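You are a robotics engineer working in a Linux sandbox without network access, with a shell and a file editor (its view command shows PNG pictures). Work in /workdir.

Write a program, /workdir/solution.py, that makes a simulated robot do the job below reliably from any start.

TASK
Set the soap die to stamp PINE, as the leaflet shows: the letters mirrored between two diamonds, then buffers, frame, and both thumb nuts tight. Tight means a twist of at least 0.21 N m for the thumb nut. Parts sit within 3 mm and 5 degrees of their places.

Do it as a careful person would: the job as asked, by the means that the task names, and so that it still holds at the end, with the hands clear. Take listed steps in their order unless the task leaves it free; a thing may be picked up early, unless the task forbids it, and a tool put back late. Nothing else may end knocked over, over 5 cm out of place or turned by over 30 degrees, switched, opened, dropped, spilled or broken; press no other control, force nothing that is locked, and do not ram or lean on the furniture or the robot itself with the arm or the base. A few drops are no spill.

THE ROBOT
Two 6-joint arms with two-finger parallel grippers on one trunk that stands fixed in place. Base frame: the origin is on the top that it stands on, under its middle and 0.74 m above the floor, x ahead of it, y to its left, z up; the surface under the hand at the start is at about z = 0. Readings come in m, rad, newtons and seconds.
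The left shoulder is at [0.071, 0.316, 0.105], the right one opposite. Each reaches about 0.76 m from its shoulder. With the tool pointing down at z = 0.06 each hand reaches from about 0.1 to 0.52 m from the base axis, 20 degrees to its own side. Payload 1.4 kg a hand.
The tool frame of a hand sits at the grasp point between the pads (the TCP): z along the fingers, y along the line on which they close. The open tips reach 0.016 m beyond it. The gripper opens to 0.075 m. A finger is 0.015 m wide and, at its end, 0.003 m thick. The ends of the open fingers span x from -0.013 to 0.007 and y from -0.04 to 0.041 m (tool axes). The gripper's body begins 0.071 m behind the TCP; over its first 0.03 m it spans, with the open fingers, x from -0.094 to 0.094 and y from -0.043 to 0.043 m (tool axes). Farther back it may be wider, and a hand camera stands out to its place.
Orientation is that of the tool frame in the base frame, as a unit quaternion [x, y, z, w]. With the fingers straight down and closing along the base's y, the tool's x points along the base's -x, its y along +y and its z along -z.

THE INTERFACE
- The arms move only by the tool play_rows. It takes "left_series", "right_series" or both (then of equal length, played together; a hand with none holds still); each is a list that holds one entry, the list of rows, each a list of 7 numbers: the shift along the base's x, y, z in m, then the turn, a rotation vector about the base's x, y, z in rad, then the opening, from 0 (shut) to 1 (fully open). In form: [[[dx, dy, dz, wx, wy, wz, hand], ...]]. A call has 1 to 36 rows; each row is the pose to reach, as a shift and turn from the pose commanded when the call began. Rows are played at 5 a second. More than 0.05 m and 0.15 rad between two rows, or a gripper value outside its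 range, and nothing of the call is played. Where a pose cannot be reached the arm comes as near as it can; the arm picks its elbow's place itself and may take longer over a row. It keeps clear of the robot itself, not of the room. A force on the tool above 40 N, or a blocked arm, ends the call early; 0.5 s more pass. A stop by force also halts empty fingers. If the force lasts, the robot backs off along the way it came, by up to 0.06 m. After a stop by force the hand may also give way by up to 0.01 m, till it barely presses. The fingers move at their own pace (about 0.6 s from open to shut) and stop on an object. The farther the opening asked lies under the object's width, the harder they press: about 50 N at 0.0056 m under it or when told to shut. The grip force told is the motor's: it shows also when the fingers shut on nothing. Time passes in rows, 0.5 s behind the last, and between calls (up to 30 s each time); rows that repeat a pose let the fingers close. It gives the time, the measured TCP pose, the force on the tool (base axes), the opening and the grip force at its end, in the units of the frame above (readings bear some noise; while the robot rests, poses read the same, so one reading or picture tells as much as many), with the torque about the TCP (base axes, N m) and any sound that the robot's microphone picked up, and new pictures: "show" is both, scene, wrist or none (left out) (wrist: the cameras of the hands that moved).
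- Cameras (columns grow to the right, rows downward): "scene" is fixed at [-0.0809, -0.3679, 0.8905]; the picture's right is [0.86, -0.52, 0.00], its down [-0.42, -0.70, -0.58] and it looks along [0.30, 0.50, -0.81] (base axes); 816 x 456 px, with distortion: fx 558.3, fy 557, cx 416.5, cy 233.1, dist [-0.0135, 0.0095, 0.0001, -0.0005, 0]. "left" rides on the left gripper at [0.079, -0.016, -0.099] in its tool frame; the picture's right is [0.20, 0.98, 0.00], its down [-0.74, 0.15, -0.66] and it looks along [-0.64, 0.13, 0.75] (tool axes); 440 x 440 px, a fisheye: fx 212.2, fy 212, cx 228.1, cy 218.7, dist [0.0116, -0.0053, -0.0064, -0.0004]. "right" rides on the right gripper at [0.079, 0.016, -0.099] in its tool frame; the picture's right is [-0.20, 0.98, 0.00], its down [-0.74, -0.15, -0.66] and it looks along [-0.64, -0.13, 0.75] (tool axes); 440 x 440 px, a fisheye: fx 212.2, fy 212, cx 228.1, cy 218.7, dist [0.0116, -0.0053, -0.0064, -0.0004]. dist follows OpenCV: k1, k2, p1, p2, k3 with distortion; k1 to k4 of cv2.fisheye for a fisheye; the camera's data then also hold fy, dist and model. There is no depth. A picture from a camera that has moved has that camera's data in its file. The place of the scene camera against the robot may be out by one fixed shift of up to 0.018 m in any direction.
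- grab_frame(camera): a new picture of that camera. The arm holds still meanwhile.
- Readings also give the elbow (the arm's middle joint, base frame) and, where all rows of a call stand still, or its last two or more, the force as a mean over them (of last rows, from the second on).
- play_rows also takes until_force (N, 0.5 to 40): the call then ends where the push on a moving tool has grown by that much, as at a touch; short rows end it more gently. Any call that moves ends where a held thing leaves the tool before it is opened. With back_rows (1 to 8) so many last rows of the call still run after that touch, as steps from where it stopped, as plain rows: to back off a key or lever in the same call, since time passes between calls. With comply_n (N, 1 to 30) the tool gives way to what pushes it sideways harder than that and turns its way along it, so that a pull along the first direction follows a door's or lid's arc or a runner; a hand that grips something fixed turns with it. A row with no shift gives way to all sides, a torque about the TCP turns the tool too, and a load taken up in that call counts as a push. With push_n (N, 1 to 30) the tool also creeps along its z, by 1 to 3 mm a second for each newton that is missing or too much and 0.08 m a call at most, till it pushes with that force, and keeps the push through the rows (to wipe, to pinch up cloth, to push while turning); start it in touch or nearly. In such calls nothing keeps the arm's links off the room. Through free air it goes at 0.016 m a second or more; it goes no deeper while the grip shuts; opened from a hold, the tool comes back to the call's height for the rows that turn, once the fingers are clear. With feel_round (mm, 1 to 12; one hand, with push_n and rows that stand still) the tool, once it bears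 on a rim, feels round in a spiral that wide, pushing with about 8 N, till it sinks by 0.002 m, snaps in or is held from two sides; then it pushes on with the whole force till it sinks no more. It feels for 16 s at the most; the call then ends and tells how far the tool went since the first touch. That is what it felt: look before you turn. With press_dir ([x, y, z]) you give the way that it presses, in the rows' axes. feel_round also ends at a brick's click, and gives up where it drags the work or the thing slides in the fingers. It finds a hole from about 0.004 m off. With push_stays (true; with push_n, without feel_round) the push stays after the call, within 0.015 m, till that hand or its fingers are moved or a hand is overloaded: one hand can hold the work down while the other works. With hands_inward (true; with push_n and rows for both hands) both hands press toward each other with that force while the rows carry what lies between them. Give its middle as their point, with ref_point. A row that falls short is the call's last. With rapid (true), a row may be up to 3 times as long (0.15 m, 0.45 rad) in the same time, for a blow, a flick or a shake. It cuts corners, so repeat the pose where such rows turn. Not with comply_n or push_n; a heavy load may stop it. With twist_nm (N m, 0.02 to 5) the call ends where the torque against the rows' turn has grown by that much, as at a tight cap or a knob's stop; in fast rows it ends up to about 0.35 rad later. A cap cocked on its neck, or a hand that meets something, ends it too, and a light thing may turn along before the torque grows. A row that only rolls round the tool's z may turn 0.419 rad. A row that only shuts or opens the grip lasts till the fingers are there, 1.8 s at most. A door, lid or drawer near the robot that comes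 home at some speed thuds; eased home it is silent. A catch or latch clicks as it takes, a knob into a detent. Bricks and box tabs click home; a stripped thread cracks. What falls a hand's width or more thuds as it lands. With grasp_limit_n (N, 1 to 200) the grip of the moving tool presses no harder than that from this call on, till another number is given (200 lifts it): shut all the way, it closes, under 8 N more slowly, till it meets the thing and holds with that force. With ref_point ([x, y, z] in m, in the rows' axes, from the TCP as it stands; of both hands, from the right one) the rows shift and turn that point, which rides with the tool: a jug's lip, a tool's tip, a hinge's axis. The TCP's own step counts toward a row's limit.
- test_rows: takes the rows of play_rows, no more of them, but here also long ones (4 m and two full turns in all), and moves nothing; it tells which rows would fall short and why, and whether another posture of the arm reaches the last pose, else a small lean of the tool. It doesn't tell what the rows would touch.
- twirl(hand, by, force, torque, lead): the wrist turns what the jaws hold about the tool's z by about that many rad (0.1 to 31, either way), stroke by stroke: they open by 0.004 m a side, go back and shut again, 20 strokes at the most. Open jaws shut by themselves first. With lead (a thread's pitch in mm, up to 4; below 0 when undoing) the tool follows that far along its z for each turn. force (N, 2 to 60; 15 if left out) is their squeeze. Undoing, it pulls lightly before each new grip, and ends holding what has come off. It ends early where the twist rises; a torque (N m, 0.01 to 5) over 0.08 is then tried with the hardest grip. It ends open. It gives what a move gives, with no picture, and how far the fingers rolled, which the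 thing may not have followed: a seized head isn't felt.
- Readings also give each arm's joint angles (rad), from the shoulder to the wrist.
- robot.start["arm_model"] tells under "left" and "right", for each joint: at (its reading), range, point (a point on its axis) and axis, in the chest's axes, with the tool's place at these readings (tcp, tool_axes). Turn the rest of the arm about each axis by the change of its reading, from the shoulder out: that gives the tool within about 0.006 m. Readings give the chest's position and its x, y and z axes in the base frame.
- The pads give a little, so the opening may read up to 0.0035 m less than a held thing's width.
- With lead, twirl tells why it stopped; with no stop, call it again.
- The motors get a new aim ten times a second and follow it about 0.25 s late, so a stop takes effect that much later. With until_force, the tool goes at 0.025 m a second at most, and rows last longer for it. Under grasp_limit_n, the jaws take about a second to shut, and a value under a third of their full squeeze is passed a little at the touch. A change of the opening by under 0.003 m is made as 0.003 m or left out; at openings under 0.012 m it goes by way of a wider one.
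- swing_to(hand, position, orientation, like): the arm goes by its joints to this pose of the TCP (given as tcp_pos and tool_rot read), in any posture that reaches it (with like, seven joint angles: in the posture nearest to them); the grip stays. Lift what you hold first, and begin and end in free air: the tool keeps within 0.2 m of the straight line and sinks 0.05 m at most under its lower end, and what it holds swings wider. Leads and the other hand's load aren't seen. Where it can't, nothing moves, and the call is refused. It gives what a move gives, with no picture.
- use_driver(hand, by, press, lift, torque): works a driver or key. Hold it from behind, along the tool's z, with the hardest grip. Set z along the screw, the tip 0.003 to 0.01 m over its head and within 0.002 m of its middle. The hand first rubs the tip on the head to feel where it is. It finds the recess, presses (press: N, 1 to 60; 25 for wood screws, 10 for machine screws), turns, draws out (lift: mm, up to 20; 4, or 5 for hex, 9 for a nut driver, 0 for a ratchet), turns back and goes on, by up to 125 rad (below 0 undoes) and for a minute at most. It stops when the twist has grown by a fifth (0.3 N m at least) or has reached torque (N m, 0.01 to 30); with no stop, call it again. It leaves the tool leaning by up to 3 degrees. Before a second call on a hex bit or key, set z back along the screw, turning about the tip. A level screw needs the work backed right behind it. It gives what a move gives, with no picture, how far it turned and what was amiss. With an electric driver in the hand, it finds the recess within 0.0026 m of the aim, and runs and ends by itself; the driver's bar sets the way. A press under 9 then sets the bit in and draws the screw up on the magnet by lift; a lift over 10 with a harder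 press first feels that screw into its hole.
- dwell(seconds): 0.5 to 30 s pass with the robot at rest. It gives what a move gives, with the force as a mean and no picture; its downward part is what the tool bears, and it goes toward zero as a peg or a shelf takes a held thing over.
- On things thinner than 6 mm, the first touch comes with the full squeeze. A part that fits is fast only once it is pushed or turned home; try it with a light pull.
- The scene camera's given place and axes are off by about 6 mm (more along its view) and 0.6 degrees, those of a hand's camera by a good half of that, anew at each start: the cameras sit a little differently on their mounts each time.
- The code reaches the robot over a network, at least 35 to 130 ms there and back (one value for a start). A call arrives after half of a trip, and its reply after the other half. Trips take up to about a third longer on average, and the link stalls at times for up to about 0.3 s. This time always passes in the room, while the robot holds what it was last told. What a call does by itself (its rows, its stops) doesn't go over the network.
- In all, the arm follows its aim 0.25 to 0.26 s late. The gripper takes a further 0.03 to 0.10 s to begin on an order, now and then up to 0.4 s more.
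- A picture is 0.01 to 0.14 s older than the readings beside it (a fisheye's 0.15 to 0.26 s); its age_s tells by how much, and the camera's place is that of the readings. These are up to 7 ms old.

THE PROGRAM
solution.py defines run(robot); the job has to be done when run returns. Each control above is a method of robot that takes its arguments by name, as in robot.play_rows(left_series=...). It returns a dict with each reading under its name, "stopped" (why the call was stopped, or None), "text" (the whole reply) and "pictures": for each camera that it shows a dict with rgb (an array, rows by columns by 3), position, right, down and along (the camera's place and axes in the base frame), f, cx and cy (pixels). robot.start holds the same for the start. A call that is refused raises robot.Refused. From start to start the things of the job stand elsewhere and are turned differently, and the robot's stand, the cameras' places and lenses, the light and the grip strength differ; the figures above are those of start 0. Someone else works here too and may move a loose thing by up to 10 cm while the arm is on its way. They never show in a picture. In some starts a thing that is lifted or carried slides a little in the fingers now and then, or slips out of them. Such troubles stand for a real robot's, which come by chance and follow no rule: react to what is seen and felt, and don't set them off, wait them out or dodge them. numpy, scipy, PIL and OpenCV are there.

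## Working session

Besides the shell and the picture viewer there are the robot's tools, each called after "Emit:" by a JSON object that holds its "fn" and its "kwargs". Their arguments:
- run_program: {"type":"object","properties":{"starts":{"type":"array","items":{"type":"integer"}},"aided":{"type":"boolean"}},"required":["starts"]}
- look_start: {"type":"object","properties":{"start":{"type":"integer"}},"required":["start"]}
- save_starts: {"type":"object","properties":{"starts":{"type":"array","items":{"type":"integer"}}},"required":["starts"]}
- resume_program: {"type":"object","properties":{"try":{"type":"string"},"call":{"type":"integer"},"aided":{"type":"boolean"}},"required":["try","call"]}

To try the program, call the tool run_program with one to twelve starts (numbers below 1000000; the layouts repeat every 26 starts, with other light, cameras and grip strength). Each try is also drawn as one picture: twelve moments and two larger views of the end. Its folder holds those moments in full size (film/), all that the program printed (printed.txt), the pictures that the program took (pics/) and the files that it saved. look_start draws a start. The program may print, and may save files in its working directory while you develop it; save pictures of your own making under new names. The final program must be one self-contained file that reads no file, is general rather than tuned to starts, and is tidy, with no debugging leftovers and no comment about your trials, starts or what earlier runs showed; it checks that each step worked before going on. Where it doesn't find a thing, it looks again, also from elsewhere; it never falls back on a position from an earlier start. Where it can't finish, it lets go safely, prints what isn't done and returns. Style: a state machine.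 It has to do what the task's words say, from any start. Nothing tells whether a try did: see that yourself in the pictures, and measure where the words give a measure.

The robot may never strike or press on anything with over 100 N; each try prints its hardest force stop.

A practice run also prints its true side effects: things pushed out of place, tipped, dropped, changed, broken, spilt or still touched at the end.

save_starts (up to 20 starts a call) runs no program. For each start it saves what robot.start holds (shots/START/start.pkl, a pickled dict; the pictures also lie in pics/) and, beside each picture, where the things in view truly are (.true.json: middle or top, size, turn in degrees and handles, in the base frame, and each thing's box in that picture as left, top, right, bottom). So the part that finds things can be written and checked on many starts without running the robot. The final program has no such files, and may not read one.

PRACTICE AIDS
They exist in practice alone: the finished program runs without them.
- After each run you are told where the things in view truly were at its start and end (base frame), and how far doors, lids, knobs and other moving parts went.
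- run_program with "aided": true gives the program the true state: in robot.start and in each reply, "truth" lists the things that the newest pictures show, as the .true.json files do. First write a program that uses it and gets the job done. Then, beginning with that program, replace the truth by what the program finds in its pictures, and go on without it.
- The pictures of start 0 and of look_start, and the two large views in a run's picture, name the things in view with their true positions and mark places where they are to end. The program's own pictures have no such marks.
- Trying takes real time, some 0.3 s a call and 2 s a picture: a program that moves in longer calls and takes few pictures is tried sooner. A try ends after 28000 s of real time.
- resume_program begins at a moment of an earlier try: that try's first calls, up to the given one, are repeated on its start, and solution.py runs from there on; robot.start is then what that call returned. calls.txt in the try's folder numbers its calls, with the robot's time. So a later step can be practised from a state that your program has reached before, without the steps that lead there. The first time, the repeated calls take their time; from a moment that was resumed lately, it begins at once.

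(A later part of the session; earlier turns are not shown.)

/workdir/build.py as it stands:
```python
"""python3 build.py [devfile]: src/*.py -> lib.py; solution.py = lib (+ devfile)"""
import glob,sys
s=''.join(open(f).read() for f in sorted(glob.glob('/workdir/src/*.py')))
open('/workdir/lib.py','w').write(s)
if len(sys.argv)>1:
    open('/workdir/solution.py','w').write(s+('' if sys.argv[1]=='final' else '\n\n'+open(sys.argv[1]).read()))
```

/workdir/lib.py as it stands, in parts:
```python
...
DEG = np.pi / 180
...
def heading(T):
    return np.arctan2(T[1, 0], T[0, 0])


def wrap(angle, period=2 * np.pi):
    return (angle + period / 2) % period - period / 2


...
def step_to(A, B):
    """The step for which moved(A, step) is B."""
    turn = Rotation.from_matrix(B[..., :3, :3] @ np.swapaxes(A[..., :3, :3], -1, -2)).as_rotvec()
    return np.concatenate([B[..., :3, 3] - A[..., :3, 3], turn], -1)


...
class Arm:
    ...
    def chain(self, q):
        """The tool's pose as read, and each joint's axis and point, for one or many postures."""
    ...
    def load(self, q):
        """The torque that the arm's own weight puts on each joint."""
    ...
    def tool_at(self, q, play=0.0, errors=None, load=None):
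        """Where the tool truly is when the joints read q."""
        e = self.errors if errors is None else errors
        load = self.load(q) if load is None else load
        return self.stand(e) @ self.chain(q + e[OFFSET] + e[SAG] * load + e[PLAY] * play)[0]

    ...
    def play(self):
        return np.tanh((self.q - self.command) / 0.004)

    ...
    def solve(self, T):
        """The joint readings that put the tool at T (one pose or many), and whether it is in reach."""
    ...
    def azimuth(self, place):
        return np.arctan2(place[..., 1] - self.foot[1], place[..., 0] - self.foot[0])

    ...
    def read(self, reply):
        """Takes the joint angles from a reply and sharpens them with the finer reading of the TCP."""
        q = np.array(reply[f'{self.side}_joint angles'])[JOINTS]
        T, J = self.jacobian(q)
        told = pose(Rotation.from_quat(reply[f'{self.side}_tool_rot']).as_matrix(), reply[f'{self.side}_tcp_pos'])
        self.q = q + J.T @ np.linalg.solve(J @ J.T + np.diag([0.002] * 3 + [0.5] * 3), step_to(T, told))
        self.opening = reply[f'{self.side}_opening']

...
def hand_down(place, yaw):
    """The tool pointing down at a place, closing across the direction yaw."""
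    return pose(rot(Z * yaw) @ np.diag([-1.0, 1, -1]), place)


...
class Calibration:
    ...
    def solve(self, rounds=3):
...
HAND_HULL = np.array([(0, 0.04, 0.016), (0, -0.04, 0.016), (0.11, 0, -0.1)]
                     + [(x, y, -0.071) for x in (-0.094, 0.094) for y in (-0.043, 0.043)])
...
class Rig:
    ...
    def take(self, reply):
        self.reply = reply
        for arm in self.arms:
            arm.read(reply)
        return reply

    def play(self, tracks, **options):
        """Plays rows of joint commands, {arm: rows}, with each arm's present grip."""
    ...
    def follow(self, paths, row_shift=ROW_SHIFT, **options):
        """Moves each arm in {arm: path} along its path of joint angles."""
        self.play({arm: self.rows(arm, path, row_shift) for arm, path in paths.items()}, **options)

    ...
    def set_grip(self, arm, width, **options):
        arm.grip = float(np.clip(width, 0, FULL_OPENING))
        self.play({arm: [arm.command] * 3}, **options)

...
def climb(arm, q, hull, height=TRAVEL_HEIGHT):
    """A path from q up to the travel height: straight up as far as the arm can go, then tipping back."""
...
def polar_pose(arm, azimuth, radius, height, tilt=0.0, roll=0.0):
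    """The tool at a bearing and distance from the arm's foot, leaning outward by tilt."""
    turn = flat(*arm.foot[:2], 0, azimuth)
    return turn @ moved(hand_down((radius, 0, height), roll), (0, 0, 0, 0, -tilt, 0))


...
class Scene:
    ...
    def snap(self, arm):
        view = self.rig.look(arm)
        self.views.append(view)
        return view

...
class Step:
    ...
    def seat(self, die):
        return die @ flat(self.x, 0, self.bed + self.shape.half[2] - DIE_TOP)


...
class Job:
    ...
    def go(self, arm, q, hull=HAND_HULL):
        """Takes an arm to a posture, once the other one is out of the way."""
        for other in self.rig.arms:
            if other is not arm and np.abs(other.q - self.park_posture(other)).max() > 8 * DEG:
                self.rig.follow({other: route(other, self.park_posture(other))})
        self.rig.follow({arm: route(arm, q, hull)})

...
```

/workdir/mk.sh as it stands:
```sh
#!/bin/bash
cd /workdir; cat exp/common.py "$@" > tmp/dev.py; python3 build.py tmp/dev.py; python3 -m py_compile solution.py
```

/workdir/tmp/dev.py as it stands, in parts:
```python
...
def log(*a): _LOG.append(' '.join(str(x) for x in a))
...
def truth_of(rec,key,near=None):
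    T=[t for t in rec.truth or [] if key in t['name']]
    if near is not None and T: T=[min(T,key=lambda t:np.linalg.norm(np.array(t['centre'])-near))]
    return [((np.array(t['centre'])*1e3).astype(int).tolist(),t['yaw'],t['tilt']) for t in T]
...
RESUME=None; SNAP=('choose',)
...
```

```bash
cd /workdir
cat > exp/e8.py <<'E'
SNAP=(); RESUME='/workdir/runs/016_start3/state_202.pkl'
class Exp(Dev):
    def insert(s):
        arm,rig=s.move.arm,s.rig; side=arm.side; s.rec.base=188
        L=pickle.load(open('/workdir/runs/016_start3/log.pkl','rb')); arm.command=L[188-123][3][side]; rig.take(s.rec.start); arm.grip=.044
        axis=(s.target@s.held)[:3,3]
        def show(tag):
            r=rig.reply; n=arm.tool
            log(tag,'t',r['time_s'],'j6 %.1f lag %.1f'%(arm.q[5]/DEG,(arm.command-arm.q)[5]/DEG),'yaw %.1f'%(heading(n)/DEG),(n[:3,3]-axis)*1e3,'F',r[side+'_ft_force'],'Mz',r[side+'_wrist_torque'][2],'open',arm.opening,r[side+'_grasp_force'],[k for k in r if not k.startswith(('left','right','chest')) and k not in('stopped','text','time_s','truth','pictures')])
        az=arm.azimuth(axis)
        def at(j,dz=0): return hand_down(axis*[1,1,0]+(.0615+dz)*Z,az-j*DEG)
        show('start'); rig.set_grip(arm,0,grasp_limit_n=200); show('shut')
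        try: rig.follow({arm:arm.solve(np.array([at(j,-.001) for j in np.linspace(-100,100,21)[1:]]))[0]},twist_nm=.1)
        except Stopped as e: log('stopped',e,s.rec.log[-2][2][side+'_wrist_torque'])
        show('stop'); s.scene.snap(arm); log(truth_of(s.rec,'nut',axis))
        j=-wrap(heading(arm.tool)-np.pi-az)/DEG
        for k in range(1,15):
            rig.play({arm:[arm.solve(at(j+k*1.5,-.001))[0]]*2}); show(k)
        s.scene.snap(arm); log(truth_of(s.rec,'nut',axis))
E
./mk.sh exp/dev.py exp/e8.py; sed -n '186,190p' runs/016_start3/calls.txt
```

```text
186 433.6 s play_rows
187 435.0 s play_rows
188 442.7 s play_rows
189 442.8 s grab_frame
190 444.6 s play_rows
```

Emit:
{"fn": "resume_program", "kwargs": {"try": "016_start3", "call": 188, "aided": true}}

```text
start 3: the program ran to its end; ended at 461 s after 19 calls; force stops 0; side effects: die nut0 is still touched; picture: runs/017_start3/film.png
truly, at the start (base frame, m): letter n type block middle [0.28, 0.147, 0.019], turned -91.0 degrees; diamond type block middle [0.275, 0.091, 0.019], turned -96.0 degrees; letter p type block middle [0.271, 0.036, 0.019], turned 84.0 degrees; letter e type block middle [0.337, 0.087, 0.019], turned -98.0 degrees; letter i type block middle [0.333, 0.031, 0.019], turned -93.0 degrees; diamond type block middle [0.395, 0.026, 0.019], turned -90.0 degrees; die frame middle [0.375, -0.605, 0.017], turned -74.0 degrees; rubber buffer middle [0.231, -0.451, 0.014], turned -87.0 degrees; rubber buffer middle [0.234, -0.507, 0.014], turned -87.0 degrees; thumb nut middle [0.237, -0.563, 0.016], turned -87.0 degrees; thumb nut middle [0.24, -0.619, 0.016], turned -87.0 degrees; peg board middle [0.236, -0.535, 0.008], turned -87.0 degrees;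 letter t type block middle [0.403, 0.138, 0.019], turned 87.0 degrees; letter l type block middle [0.341, 0.143, 0.019], turned -92.0 degrees; letter h type block middle [0.399, 0.082, 0.019], turned -97.0 degrees; type tray middle [0.337, 0.087, 0.006], turned -94.0 degrees
truly, at the end (base frame, m): letter n type block middle [0.28, 0.147, 0.019], turned -91.0 degrees; diamond type block middle [0.275, 0.091, 0.019], turned -96.0 degrees; letter p type block middle [0.271, 0.036, 0.019], turned 84.0 degrees; letter i type block middle [0.333, 0.031, 0.019], turned -93.0 degrees; diamond type block middle [0.395, 0.026, 0.019], turned -90.0 degrees; die frame middle [0.32, -0.25, 0.035], turned 90.0 degrees; thumb nut middle [0.32, -0.15, 0.046], turned -140.0 degrees; thumb nut middle [0.24, -0.619, 0.016], turned -87.0 degrees; type tray middle [0.337, 0.087, 0.006], turned -94.0 degrees; letter h type block middle [0.399, 0.082, 0.019], turned -97.0 degrees; letter l type block middle [0.341, 0.143, 0.019], turned -92.0 degrees; letter t type block middle [0.403, 0.138, 0.019], turned 87.0 degrees; soap die leaflet middle [0.604, -0.361, 0.133], turned -80.0 degrees; peg board middle [0.235, -0.535, 0.008], turned -87.0 degrees; tall cup middle [0.67, 0.3, 0.048], turned -90.0 degrees
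```

```bash
cd /workdir && ls -d runs/* | tail -1; cat $(ls -d runs/* | tail -1)/log.txt | cut -c1-260
```

```text
runs/017_start3
start t 442.7 j6 -94.1 lag -0.1 yaw -49.6 [ 0.5 -0.1 15.6] F [-1.2, 0.8, -0.3] Mz -0.03 open 0.0439 0.1 ['arm_model']
shut t 444.1 j6 -94.0 lag -0.2 yaw -49.5 [-0.3  0.1 15.6] F [1.1, 0.1, 0.7] Mz -0.01 open 0.0281 54.6 []
stopped stopped in row 6 (right hand): the torque grew by the amount asked; the commanded pose is now the measured one [0.06, -0.54, -0.04]
stop t 446.9 j6 -68.6 lag -0.2 yaw -75.6 [ 0.   0.2 15.1] F [-0.1, 0.5, 0.4] Mz 0.04 open 0.0281 54.9 []
[([320, -150, 46], -121.0, 0)]
1 t 448.0 j6 -68.0 lag 0.8 yaw -76.2 [-0.  -0.1 15.2] F [0.4, -0.3, 0.7] Mz 0.03 open 0.0281 55.1 []
2 t 449.0 j6 -66.8 lag 1.0 yaw -77.4 [-0.1  0.2 15.2] F [1.6, 0.1, 1.1] Mz 0.04 open 0.0281 54.5 []
3 t 450.0 j6 -65.6 lag 1.2 yaw -78.8 [-0.  -0.2 15.1] F [-0.1, -0.7, 0.2] Mz 0.08 open 0.0281 55.2 []
4 t 451.0 j6 -64.3 lag 1.2 yaw -80.2 [ 0.1 -0.2 15.4] F [-0.6, -0.3, 0.2] Mz 0.03 open 0.0281 55.1 []
5 t 452.1 j6 -62.4 lag 0.8 yaw -82.1 [-0.2 -0.3 15.5] F [-1.7, -2.4, -0.1] Mz 0.09 open 0.0281 54.4 []
6 t 453.1 j6 -61.5 lag 1.2 yaw -83.2 [ 0.1 -0.3 15.4] F [-0.9, -1.0, 0.4] Mz 0.05 open 0.0281 55.0 []
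7 t 454.1 j6 -59.7 lag 0.8 yaw -85.0 [-0.1 -0.  15.4] F [-1.6, -1.9, 0.2] Mz 0.05 open 0.0281 54.9 []
8 t 455.1 j6 -58.4 lag 1.0 yaw -86.3 [ 0.1 -0.1 15.5] F [-0.2, -1.7, -0.1] Mz 0.05 open 0.0281 55.0 []
9 t 456.1 j6 -57.0 lag 0.9 yaw -87.9 [-0.1 -0.1 15.4] F [-2.2, -0.5, -0.1] Mz 0.07 open 0.0281 55.0 []
10 t 457.1 j6 -55.6 lag 0.9 yaw -89.4 [-0.  -0.  15.4] F [-1.3, -1.2, -0.4] Mz 0.08 open 0.0281 55.1 []
11 t 458.1 j6 -54.1 lag 0.8 yaw -91.0 [ 0.  -0.1 15.4] F [-2.9, -2.4, -0.2] Mz 0.1 open 0.0281 55.4 []
12 t 459.2 j6 -52.7 lag 0.7 yaw -92.6 [ 0.1 -0.1 15.4] F [-2.6, -1.7, 0.1] Mz 0.03 open 0.0281 55.1 []
13 t 460.2 j6 -51.3 lag 0.8 yaw -94.1 [ 0.1 -0.  15.5] F [-2.9, -1.8, 0.4] Mz 0.07 open 0.0281 55.6 []
14 t 461.2 j6 -50.1 lag 0.9 yaw -95.5 [ 0.2 -0.2 15.5] F [-0.8, 0.0, -0.5] Mz 0.04 open 0.0281 54.6 []
[([320, -150, 46], -140.0, 0)]
207 left thumb nut insert 
real 42 s, cpu 1 s pics 2
```

```bash
cd /workdir && cat > exp/e8.py <<'E'
SNAP=(); RESUME='/workdir/runs/016_start3/state_202.pkl'
class Exp(Dev):
    def insert(s):
        arm,rig=s.move.arm,s.rig; side=arm.side; s.rec.base=188
        L=pickle.load(open('/workdir/runs/016_start3/log.pkl','rb')); arm.command=L[188-123][3][side]; rig.take(s.rec.start); arm.grip=.044
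        axis=(s.target@s.held)[:3,3]
        def show(tag):
            r=rig.reply; n=arm.tool
            log(tag,'j6 %.1f lag %.1f'%(arm.q[5]/DEG,(arm.command-arm.q)[5]/DEG),'yaw %.1f'%(heading(n)/DEG),'yawlag %.1f'%(wrap(heading(n)-heading(arm.tool_at(arm.command)))/DEG),(n[:3,3]-axis)*1e3,'F',r[side+'_ft_force'],'Mz',r[side+'_wrist_torque'][2],'open',arm.opening,[k for k in r if not k.startswith(('left','right','chest')) and k not in('stopped','text','time_s','truth','pictures')])
        az=arm.azimuth(axis)
        def at(j,dz=0): return hand_down(axis*[1,1,0]+(.0615+dz)*Z,az-j*DEG)
        rig.set_grip(arm,0,grasp_limit_n=200)
        rig.follow({arm:arm.solve(np.array([at(j,-.001) for j in np.linspace(-100,15,21)[1:]]))[0]})
        j=15; n=0
        while n<13 and j<110:
            if n or rig.reply[side+'_wrist_torque'][2]>.13: n+=1
            j+=1.5 if n else 4
            rig.play({arm:[arm.solve(at(j,-.001))[0]]*2}); show(j)
        s.scene.snap(arm); log(truth_of(s.rec,'nut',axis))
E
./mk.sh exp/dev.py exp/e8.py
```

```text
(no output)
```

Emit:
{"fn": "resume_program", "kwargs": {"try": "016_start3", "call": 188, "aided": true}}

```text
start 3: the program ran to its end; ended at 474 s after 27 calls; force stops 0; side effects: die nut0 is still touched; picture: runs/018_start3/film.png
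truly, at the start (base frame, m): letter n type block middle [0.28, 0.147, 0.019], turned -91.0 degrees; diamond type block middle [0.275, 0.091, 0.019], turned -96.0 degrees; letter p type block middle [0.271, 0.036, 0.019], turned 84.0 degrees; letter e type block middle [0.337, 0.087, 0.019], turned -98.0 degrees; letter i type block middle [0.333, 0.031, 0.019], turned -93.0 degrees; diamond type block middle [0.395, 0.026, 0.019], turned -90.0 degrees; die frame middle [0.375, -0.605, 0.017], turned -74.0 degrees; rubber buffer middle [0.231, -0.451, 0.014], turned -87.0 degrees; rubber buffer middle [0.234, -0.507, 0.014], turned -87.0 degrees; thumb nut middle [0.237, -0.563, 0.016], turned -87.0 degrees; thumb nut middle [0.24, -0.619, 0.016], turned -87.0 degrees; peg board middle [0.236, -0.535, 0.008], turned -87.0 degrees; letter t type block middle [0.403, 0.138, 0.019], turned 87.0 degrees; letter l type block middle [0.341, 0.143, 0.019], turned -92.0 degrees; letter h type block middle [0.399, 0.082, 0.019], turned -97.0 degrees; type tray middle [0.337, 0.087, 0.006], turned -94.0 degrees
truly, at the end (base frame, m): letter n type block middle [0.28, 0.147, 0.019], turned -91.0 degrees; diamond type block middle [0.275, 0.091, 0.019], turned -96.0 degrees; letter p type block middle [0.271, 0.036, 0.019], turned 84.0 degrees; letter e type block middle [0.337, 0.087, 0.019], turned -98.0 degrees; letter i type block middle [0.333, 0.031, 0.019], turned -93.0 degrees; diamond type block middle [0.395, 0.026, 0.019], turned -90.0 degrees; die frame middle [0.32, -0.25, 0.035], turned 90.0 degrees; thumb nut middle [0.32, -0.15, 0.046], turned 95.0 degrees; thumb nut middle [0.24, -0.619, 0.016], turned -87.0 degrees; type tray middle [0.337, 0.087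, 0.006], turned -94.0 degrees; letter h type block middle [0.399, 0.082, 0.019], turned -97.0 degrees; letter l type block middle [0.341, 0.143, 0.019], turned -92.0 degrees; letter t type block middle [0.403, 0.138, 0.019], turned 87.0 degrees; soap die leaflet middle [0.604, -0.361, 0.133], turned -80.0 degrees; peg board middle [0.235, -0.535, 0.008], turned -87.0 degrees; tall cup middle [0.67, 0.3, 0.048], turned -90.0 degrees
```

```bash
cd /workdir && cat $(ls -d runs/* | tail -1)/log.txt | cut -c1-200
```

```text
19 j6 13.2 lag 1.2 yaw -167.0 yawlag 1.3 [ 0.5 -0.1 14.8] F [1.1, 0.1, 0.5] Mz 0.07 open 0.0281 []
23 j6 16.9 lag 1.0 yaw -171.2 yawlag 1.1 [ 0.3  0.3 14.8] F [0.2, -0.9, 0.0] Mz 0.1 open 0.0281 []
27 j6 20.4 lag 1.0 yaw -175.2 yawlag 1.1 [ 0.6  0.1 14.8] F [0.4, 0.2, 0.1] Mz 0.08 open 0.0281 []
31 j6 23.8 lag 1.2 yaw -178.9 yawlag 1.5 [ 0.3  0.7 14.8] F [2.1, -0.7, 1.1] Mz 0.07 open 0.0281 []
35 j6 27.3 lag 1.3 yaw 177.1 yawlag 1.4 [ 0.3  0.6 14.8] F [1.8, 0.1, 1.3] Mz 0.03 open 0.0281 []
39 j6 30.9 lag 1.2 yaw 173.1 yawlag 1.4 [ 0.3  0.6 14.8] F [2.2, -0.6, 1.6] Mz 0.05 open 0.0281 []
43 j6 34.6 lag 1.1 yaw 168.8 yawlag 1.1 [ 0.8  0.1 15. ] F [1.2, -1.5, 0.9] Mz 0.08 open 0.0281 []
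47 j6 38.0 lag 1.2 yaw 165.0 yawlag 1.3 [ 0.6  0.2 15. ] F [2.0, -1.1, 0.3] Mz 0.06 open 0.0281 []
51 j6 41.2 lag 1.7 yaw 161.4 yawlag 1.7 [ 0.8 -0.1 15. ] F [1.4, -0.6, 0.0] Mz 0.08 open 0.0281 []
55 j6 44.4 lag 2.2 yaw 157.9 yawlag 2.2 [ 0.7 -0.1 15. ] F [1.5, -0.3, 1.0] Mz 0.13 open 0.0281 []
59 j6 47.8 lag 2.5 yaw 154.2 yawlag 2.5 [ 0.9 -0.4 14.9] F [1.3, -0.5, 0.3] Mz 0.26 open 0.0281 []
60.5 j6 49.0 lag 2.6 yaw 152.9 yawlag 2.7 [ 0.7 -0.2 15. ] F [1.4, -0.2, -0.1] Mz 0.34 open 0.0281 []
62.0 j6 50.3 lag 2.7 yaw 151.6 yawlag 2.9 [ 0.8 -0.2 15. ] F [2.9, 0.7, 0.3] Mz 0.33 open 0.0281 []
63.5 j6 51.4 lag 3.0 yaw 150.5 yawlag 3.3 [ 0.7 -0.1 14.8] F [2.3, -0.4, 1.0] Mz 0.37 open 0.0281 []
65.0 j6 52.9 lag 2.9 yaw 148.9 yawlag 3.2 [ 0.7 -0.2 14.8] F [2.1, -0.7, 1.8] Mz 0.4 open 0.0281 []
66.5 j6 53.9 lag 3.3 yaw 147.8 yawlag 3.7 [ 0.6 -0.3 14.9] F [1.9, 0.1, 0.7] Mz 0.35 open 0.0281 []
68.0 j6 55.2 lag 3.4 yaw 146.4 yawlag 3.7 [ 0.7 -0.2 14.8] F [2.6, -0.4, 1.1] Mz 0.44 open 0.0281 []
69.5 j6 56.5 lag 3.5 yaw 145.0 yawlag 3.8 [ 0.6 -0.3 14.9] F [1.0, -0.9, -0.1] Mz 0.42 open 0.0281 []
71.0 j6 57.7 lag 3.7 yaw 143.8 yawlag 4.1 [ 0.6 -0.3 14.8] F [1.4, -0.6, 0.8] Mz 0.47 open 0.0281 []
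72.5 j6 58.9 lag 3.9 yaw 142.4 yawlag 4.3 [ 0.5 -0.3 14.8] F [1.0, -2.0, 0.7] Mz 0.48 open 0.0281 []
74.0 j6 60.1 lag 4.1 yaw 141.1 yawlag 4.5 [ 0.7 -0.4 14.8] F [1.2, -0.6, 0.9] Mz 0.49 open 0.0281 []
75.5 j6 61.6 lag 4.0 yaw 139.5 yawlag 4.4 [ 0.7 -0.4 14.9] F [2.6, -0.3, 1.6] Mz 0.54 open 0.0283 []
77.0 j6 62.6 lag 4.4 yaw 138.6 yawlag 4.9 [ 0.6 -0.4 14.8] F [1.1, -1.1, 0.9] Mz 0.5 open 0.0283 []
78.5 j6 64.1 lag 4.4 yaw 137.1 yawlag 4.9 [ 0.6 -0.4 14.8] F [2.3, -0.7, 0.2] Mz 0.59 open 0.0283 []
[([320, -150, 46], 95.0, 0)]
215 left thumb nut insert 
real 72 s, cpu 1 s pics 1
```

```bash
cd /workdir
python3 - <<'E'
s=open('/workdir/exp/e8.py').read()
i=s.index("        rig.follow({arm:arm.solve"); 
s=s[:i]+'''        rig.follow({arm:arm.solve(np.array([at(j,-.001) for j in np.linspace(-100,70,21)[1:]]))[0]})
        for j in range(76,122,6):
            rig.play({arm:[arm.solve(at(j,-.001))[0]]*2}); show(j)
        s.scene.snap(arm); log(truth_of(s.rec,'nut',axis))
        rig.set_grip(arm,.05); rig.follow({arm:climb(arm,arm.q,HAND_HULL)}); s.go(arm,arm.solve(polar_pose(arm,-.3,.25,.1))[0])
        import re
        def first(tools):
            q,ok=arm.solve(np.array(tools)); n=np.argmin(np.r_[ok,False]); pre=np.linspace(arm.command,q[0],8)[1:]
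            rows=np.vstack([pre,q[:n]]); st=step_to(arm.chain(arm.command)[0],arm.chain(rows)[0])
            t=rig.robot.test_rows(right_series=[np.c_[st,np.full(len(st),.6)].tolist()])['text']; m=re.search(r'row (\\d+)',t)
            return (int(m.group(1))-8,'B' if 'body' in t else t[:90]) if m else (n,'-')
        for z in (.02,.06,.1):
            log('z',z,[(ro,'%.0f%s'%(22-i,w)) for ro in (-100,-60,-30,0,30,60,100) for i,w in [first([polar_pose(arm,-.3,.22-.01*k,z,0,ro*DEG) for k in range(17)])]])
        for r in (.16,.22,.28,.34,.4):
            log('r',r,[(ro,'%.0f%s'%(30+4*i,w)) for ro in (-90,0,90) for i,w in [first([polar_pose(arm,(30+4*k)*DEG,r,.06,0,ro*DEG) for k in range(20)])]])
'''
open('/workdir/exp/e9.py','w').write(s)
E
./mk.sh exp/dev.py exp/e9.py
```

```text
(no output)
```

Emit:
{"fn": "resume_program", "kwargs": {"try": "016_start3", "call": 188, "aided": true}}

```text
start 3: the program ran to its end; ended at 470 s after 50 calls; force stops 0; side effects: none; picture: runs/019_start3/film.png
truly, at the start (base frame, m): letter n type block middle [0.28, 0.147, 0.019], turned -91.0 degrees; diamond type block middle [0.275, 0.091, 0.019], turned -96.0 degrees; letter p type block middle [0.271, 0.036, 0.019], turned 84.0 degrees; letter e type block middle [0.337, 0.087, 0.019], turned -98.0 degrees; letter i type block middle [0.333, 0.031, 0.019], turned -93.0 degrees; diamond type block middle [0.395, 0.026, 0.019], turned -90.0 degrees; die frame middle [0.375, -0.605, 0.017], turned -74.0 degrees; rubber buffer middle [0.231, -0.451, 0.014], turned -87.0 degrees; rubber buffer middle [0.234, -0.507, 0.014], turned -87.0 degrees; thumb nut middle [0.237, -0.563, 0.016], turned -87.0 degrees; thumb nut middle [0.24, -0.619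, 0.016], turned -87.0 degrees; peg board middle [0.236, -0.535, 0.008], turned -87.0 degrees; letter t type block middle [0.403, 0.138, 0.019], turned 87.0 degrees; letter l type block middle [0.341, 0.143, 0.019], turned -92.0 degrees; letter h type block middle [0.399, 0.082, 0.019], turned -97.0 degrees; type tray middle [0.337, 0.087, 0.006], turned -94.0 degrees
truly, at the end (base frame, m): letter n type block middle [0.28, 0.147, 0.019], turned -91.0 degrees; diamond type block middle [0.275, 0.091, 0.019], turned -96.0 degrees; letter p type block middle [0.271, 0.036, 0.019], turned 84.0 degrees; letter i type block middle [0.333, 0.031, 0.019], turned -93.0 degrees; die frame middle [0.32, -0.25, 0.035], turned 90.0 degrees; thumb nut middle [0.32, -0.15, 0.046], turned 86.0 degrees; thumb nut middle [0.24, -0.619, 0.016], turned -87.0 degrees; peg board middle [0.235, -0.535, 0.008], turned -87.0 degrees; frame rest middle [0.375, -0.605, 0.007], turned -75.0 degrees; letter l type block middle [0.341, 0.143, 0.019], turned -92.0 degrees; soap die leaflet middle [0.604, -0.361, 0.133], turned -80.0 degrees; letter t type block middle [0.403, 0.138, 0.019], turned 87.0 degrees; type tray middle [0.337, 0.087, 0.006], turned -94.0 degrees; letter h type block middle [0.399, 0.082, 0.019], turned -97.0 degrees; tall cup middle [0.67, 0.3, 0.048], turned -90.0 degrees
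```

```bash
cd /workdir && cat $(ls -d runs/* | tail -1)/log.txt | cut -c1-260
```

```text
76 j6 61.8 lag 4.3 yaw 139.3 yawlag 4.7 [ 0.2 -0.5 14.6] F [1.0, -0.7, 0.4] Mz 0.54 open 0.0281 []
82 j6 67.1 lag 4.7 yaw 133.9 yawlag 5.3 [ 0.2 -0.3 14.6] F [1.3, -1.6, 0.7] Mz 0.67 open 0.0283 []
88 j6 73.0 lag 4.6 yaw 127.9 yawlag 5.3 [ 0.3  0.  14.9] F [2.6, -0.8, 1.8] Mz 0.66 open 0.0285 []
94 j6 79.2 lag 4.4 yaw 121.7 yawlag 5.0 [-0.4  0.6 14.7] F [2.2, -0.5, 0.3] Mz 0.64 open 0.0289 []
100 j6 86.6 lag 3.0 yaw 114.2 yawlag 3.5 [-0.4  0.8 14.6] F [-0.2, -1.2, 0.2] Mz 0.45 open 0.0289 []
106 j6 93.9 lag 1.7 yaw 106.8 yawlag 2.1 [-0.  -0.6 14.6] F [-0.8, 0.4, 0.2] Mz 0.23 open 0.0283 []
112 j6 98.2 lag 3.5 yaw 102.4 yawlag 3.7 [ 0.1 -1.2 14.6] F [0.1, -0.6, 1.9] Mz 0.42 open 0.0281 []
118 j6 103.1 lag 4.9 yaw 97.7 yawlag 5.0 [-0.3 -1.3 14.6] F [0.3, -1.1, 1.1] Mz 0.73 open 0.0283 []
[([320, -150, 46], 86.0, 0)]
z 0.02 [(-100, '12B'), (-60, '11B'), (-30, '9B'), (0, '16B'), (30, '15B'), (60, '11B'), (100, '12B')]
z 0.06 [(-100, '12B'), (-60, '11B'), (-30, '8B'), (0, '14B'), (30, '12B'), (60, '11B'), (100, '11B')]
z 0.1 [(-100, '10-'), (-60, '10B'), (-30, '9B'), (0, '10B'), (30, '9B'), (60, '10B'), (100, '10-')]
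r 0.16 [(-90, '110-'), (0, '110-'), (90, '74B')]
r 0.22 [(-90, '110-'), (0, '94B'), (90, '74right hand would fall short: row 19, 20, 21, 22, 23, 24, 25, 26, 27 (row 19: joint 6 at it')]
r 0.28 [(-90, '86B'), (0, '90B'), (90, '74right hand would fall short: row 19, 20, 21, 22, 23, 24, 25, 26, 27 (row 19: joint 6 at it')]
r 0.34 [(-90, '94B'), (0, '94B'), (90, '74right hand would fall short: row 19, 20, 21, 22, 23, 24, 25, 26, 27 (row 19: joint 6 at it')]
r 0.4 [(-90, '110-'), (0, '102B'), (90, '74right hand would fall short: row 19, 20, 21, 22, 23, 24, 25, 26, 27 (row 19: joint 6 at it')]
238 left thumb nut insert 
real 52 s, cpu 1 s pics 1
```

```bash
cd /workdir && ls && wc -l src/* exp/*
```

```text
__pycache__
build.py
dev0.py
edge0.py
exp
glyph0.py
kin.py
lib.py
mk.sh
pics
pics.py
py
replay.py
runs
sheet.py
shots
solution.py
src
start0
tmp
vis0.py
   92 src/10_geometry.py
  136 src/20_arm.py
   91 src/30_view.py
  138 src/40_shapes.py
   78 src/45_fit.py
   93 src/50_calibration.py
  187 src/60_finding.py
  169 src/70_motion.py
  185 src/75_grasps.py
  151 src/80_scene.py
  267 src/90_job.py
   50 exp/common.py
   18 exp/dev.py
   23 exp/e1.py
   26 exp/e2.py
   18 exp/e3.py
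   21 exp/e4.py
    3 exp/e5.py
   23 exp/e6.py
   32 exp/e7.py
   19 exp/e8.py
   27 exp/e9.py
 1847 total
```

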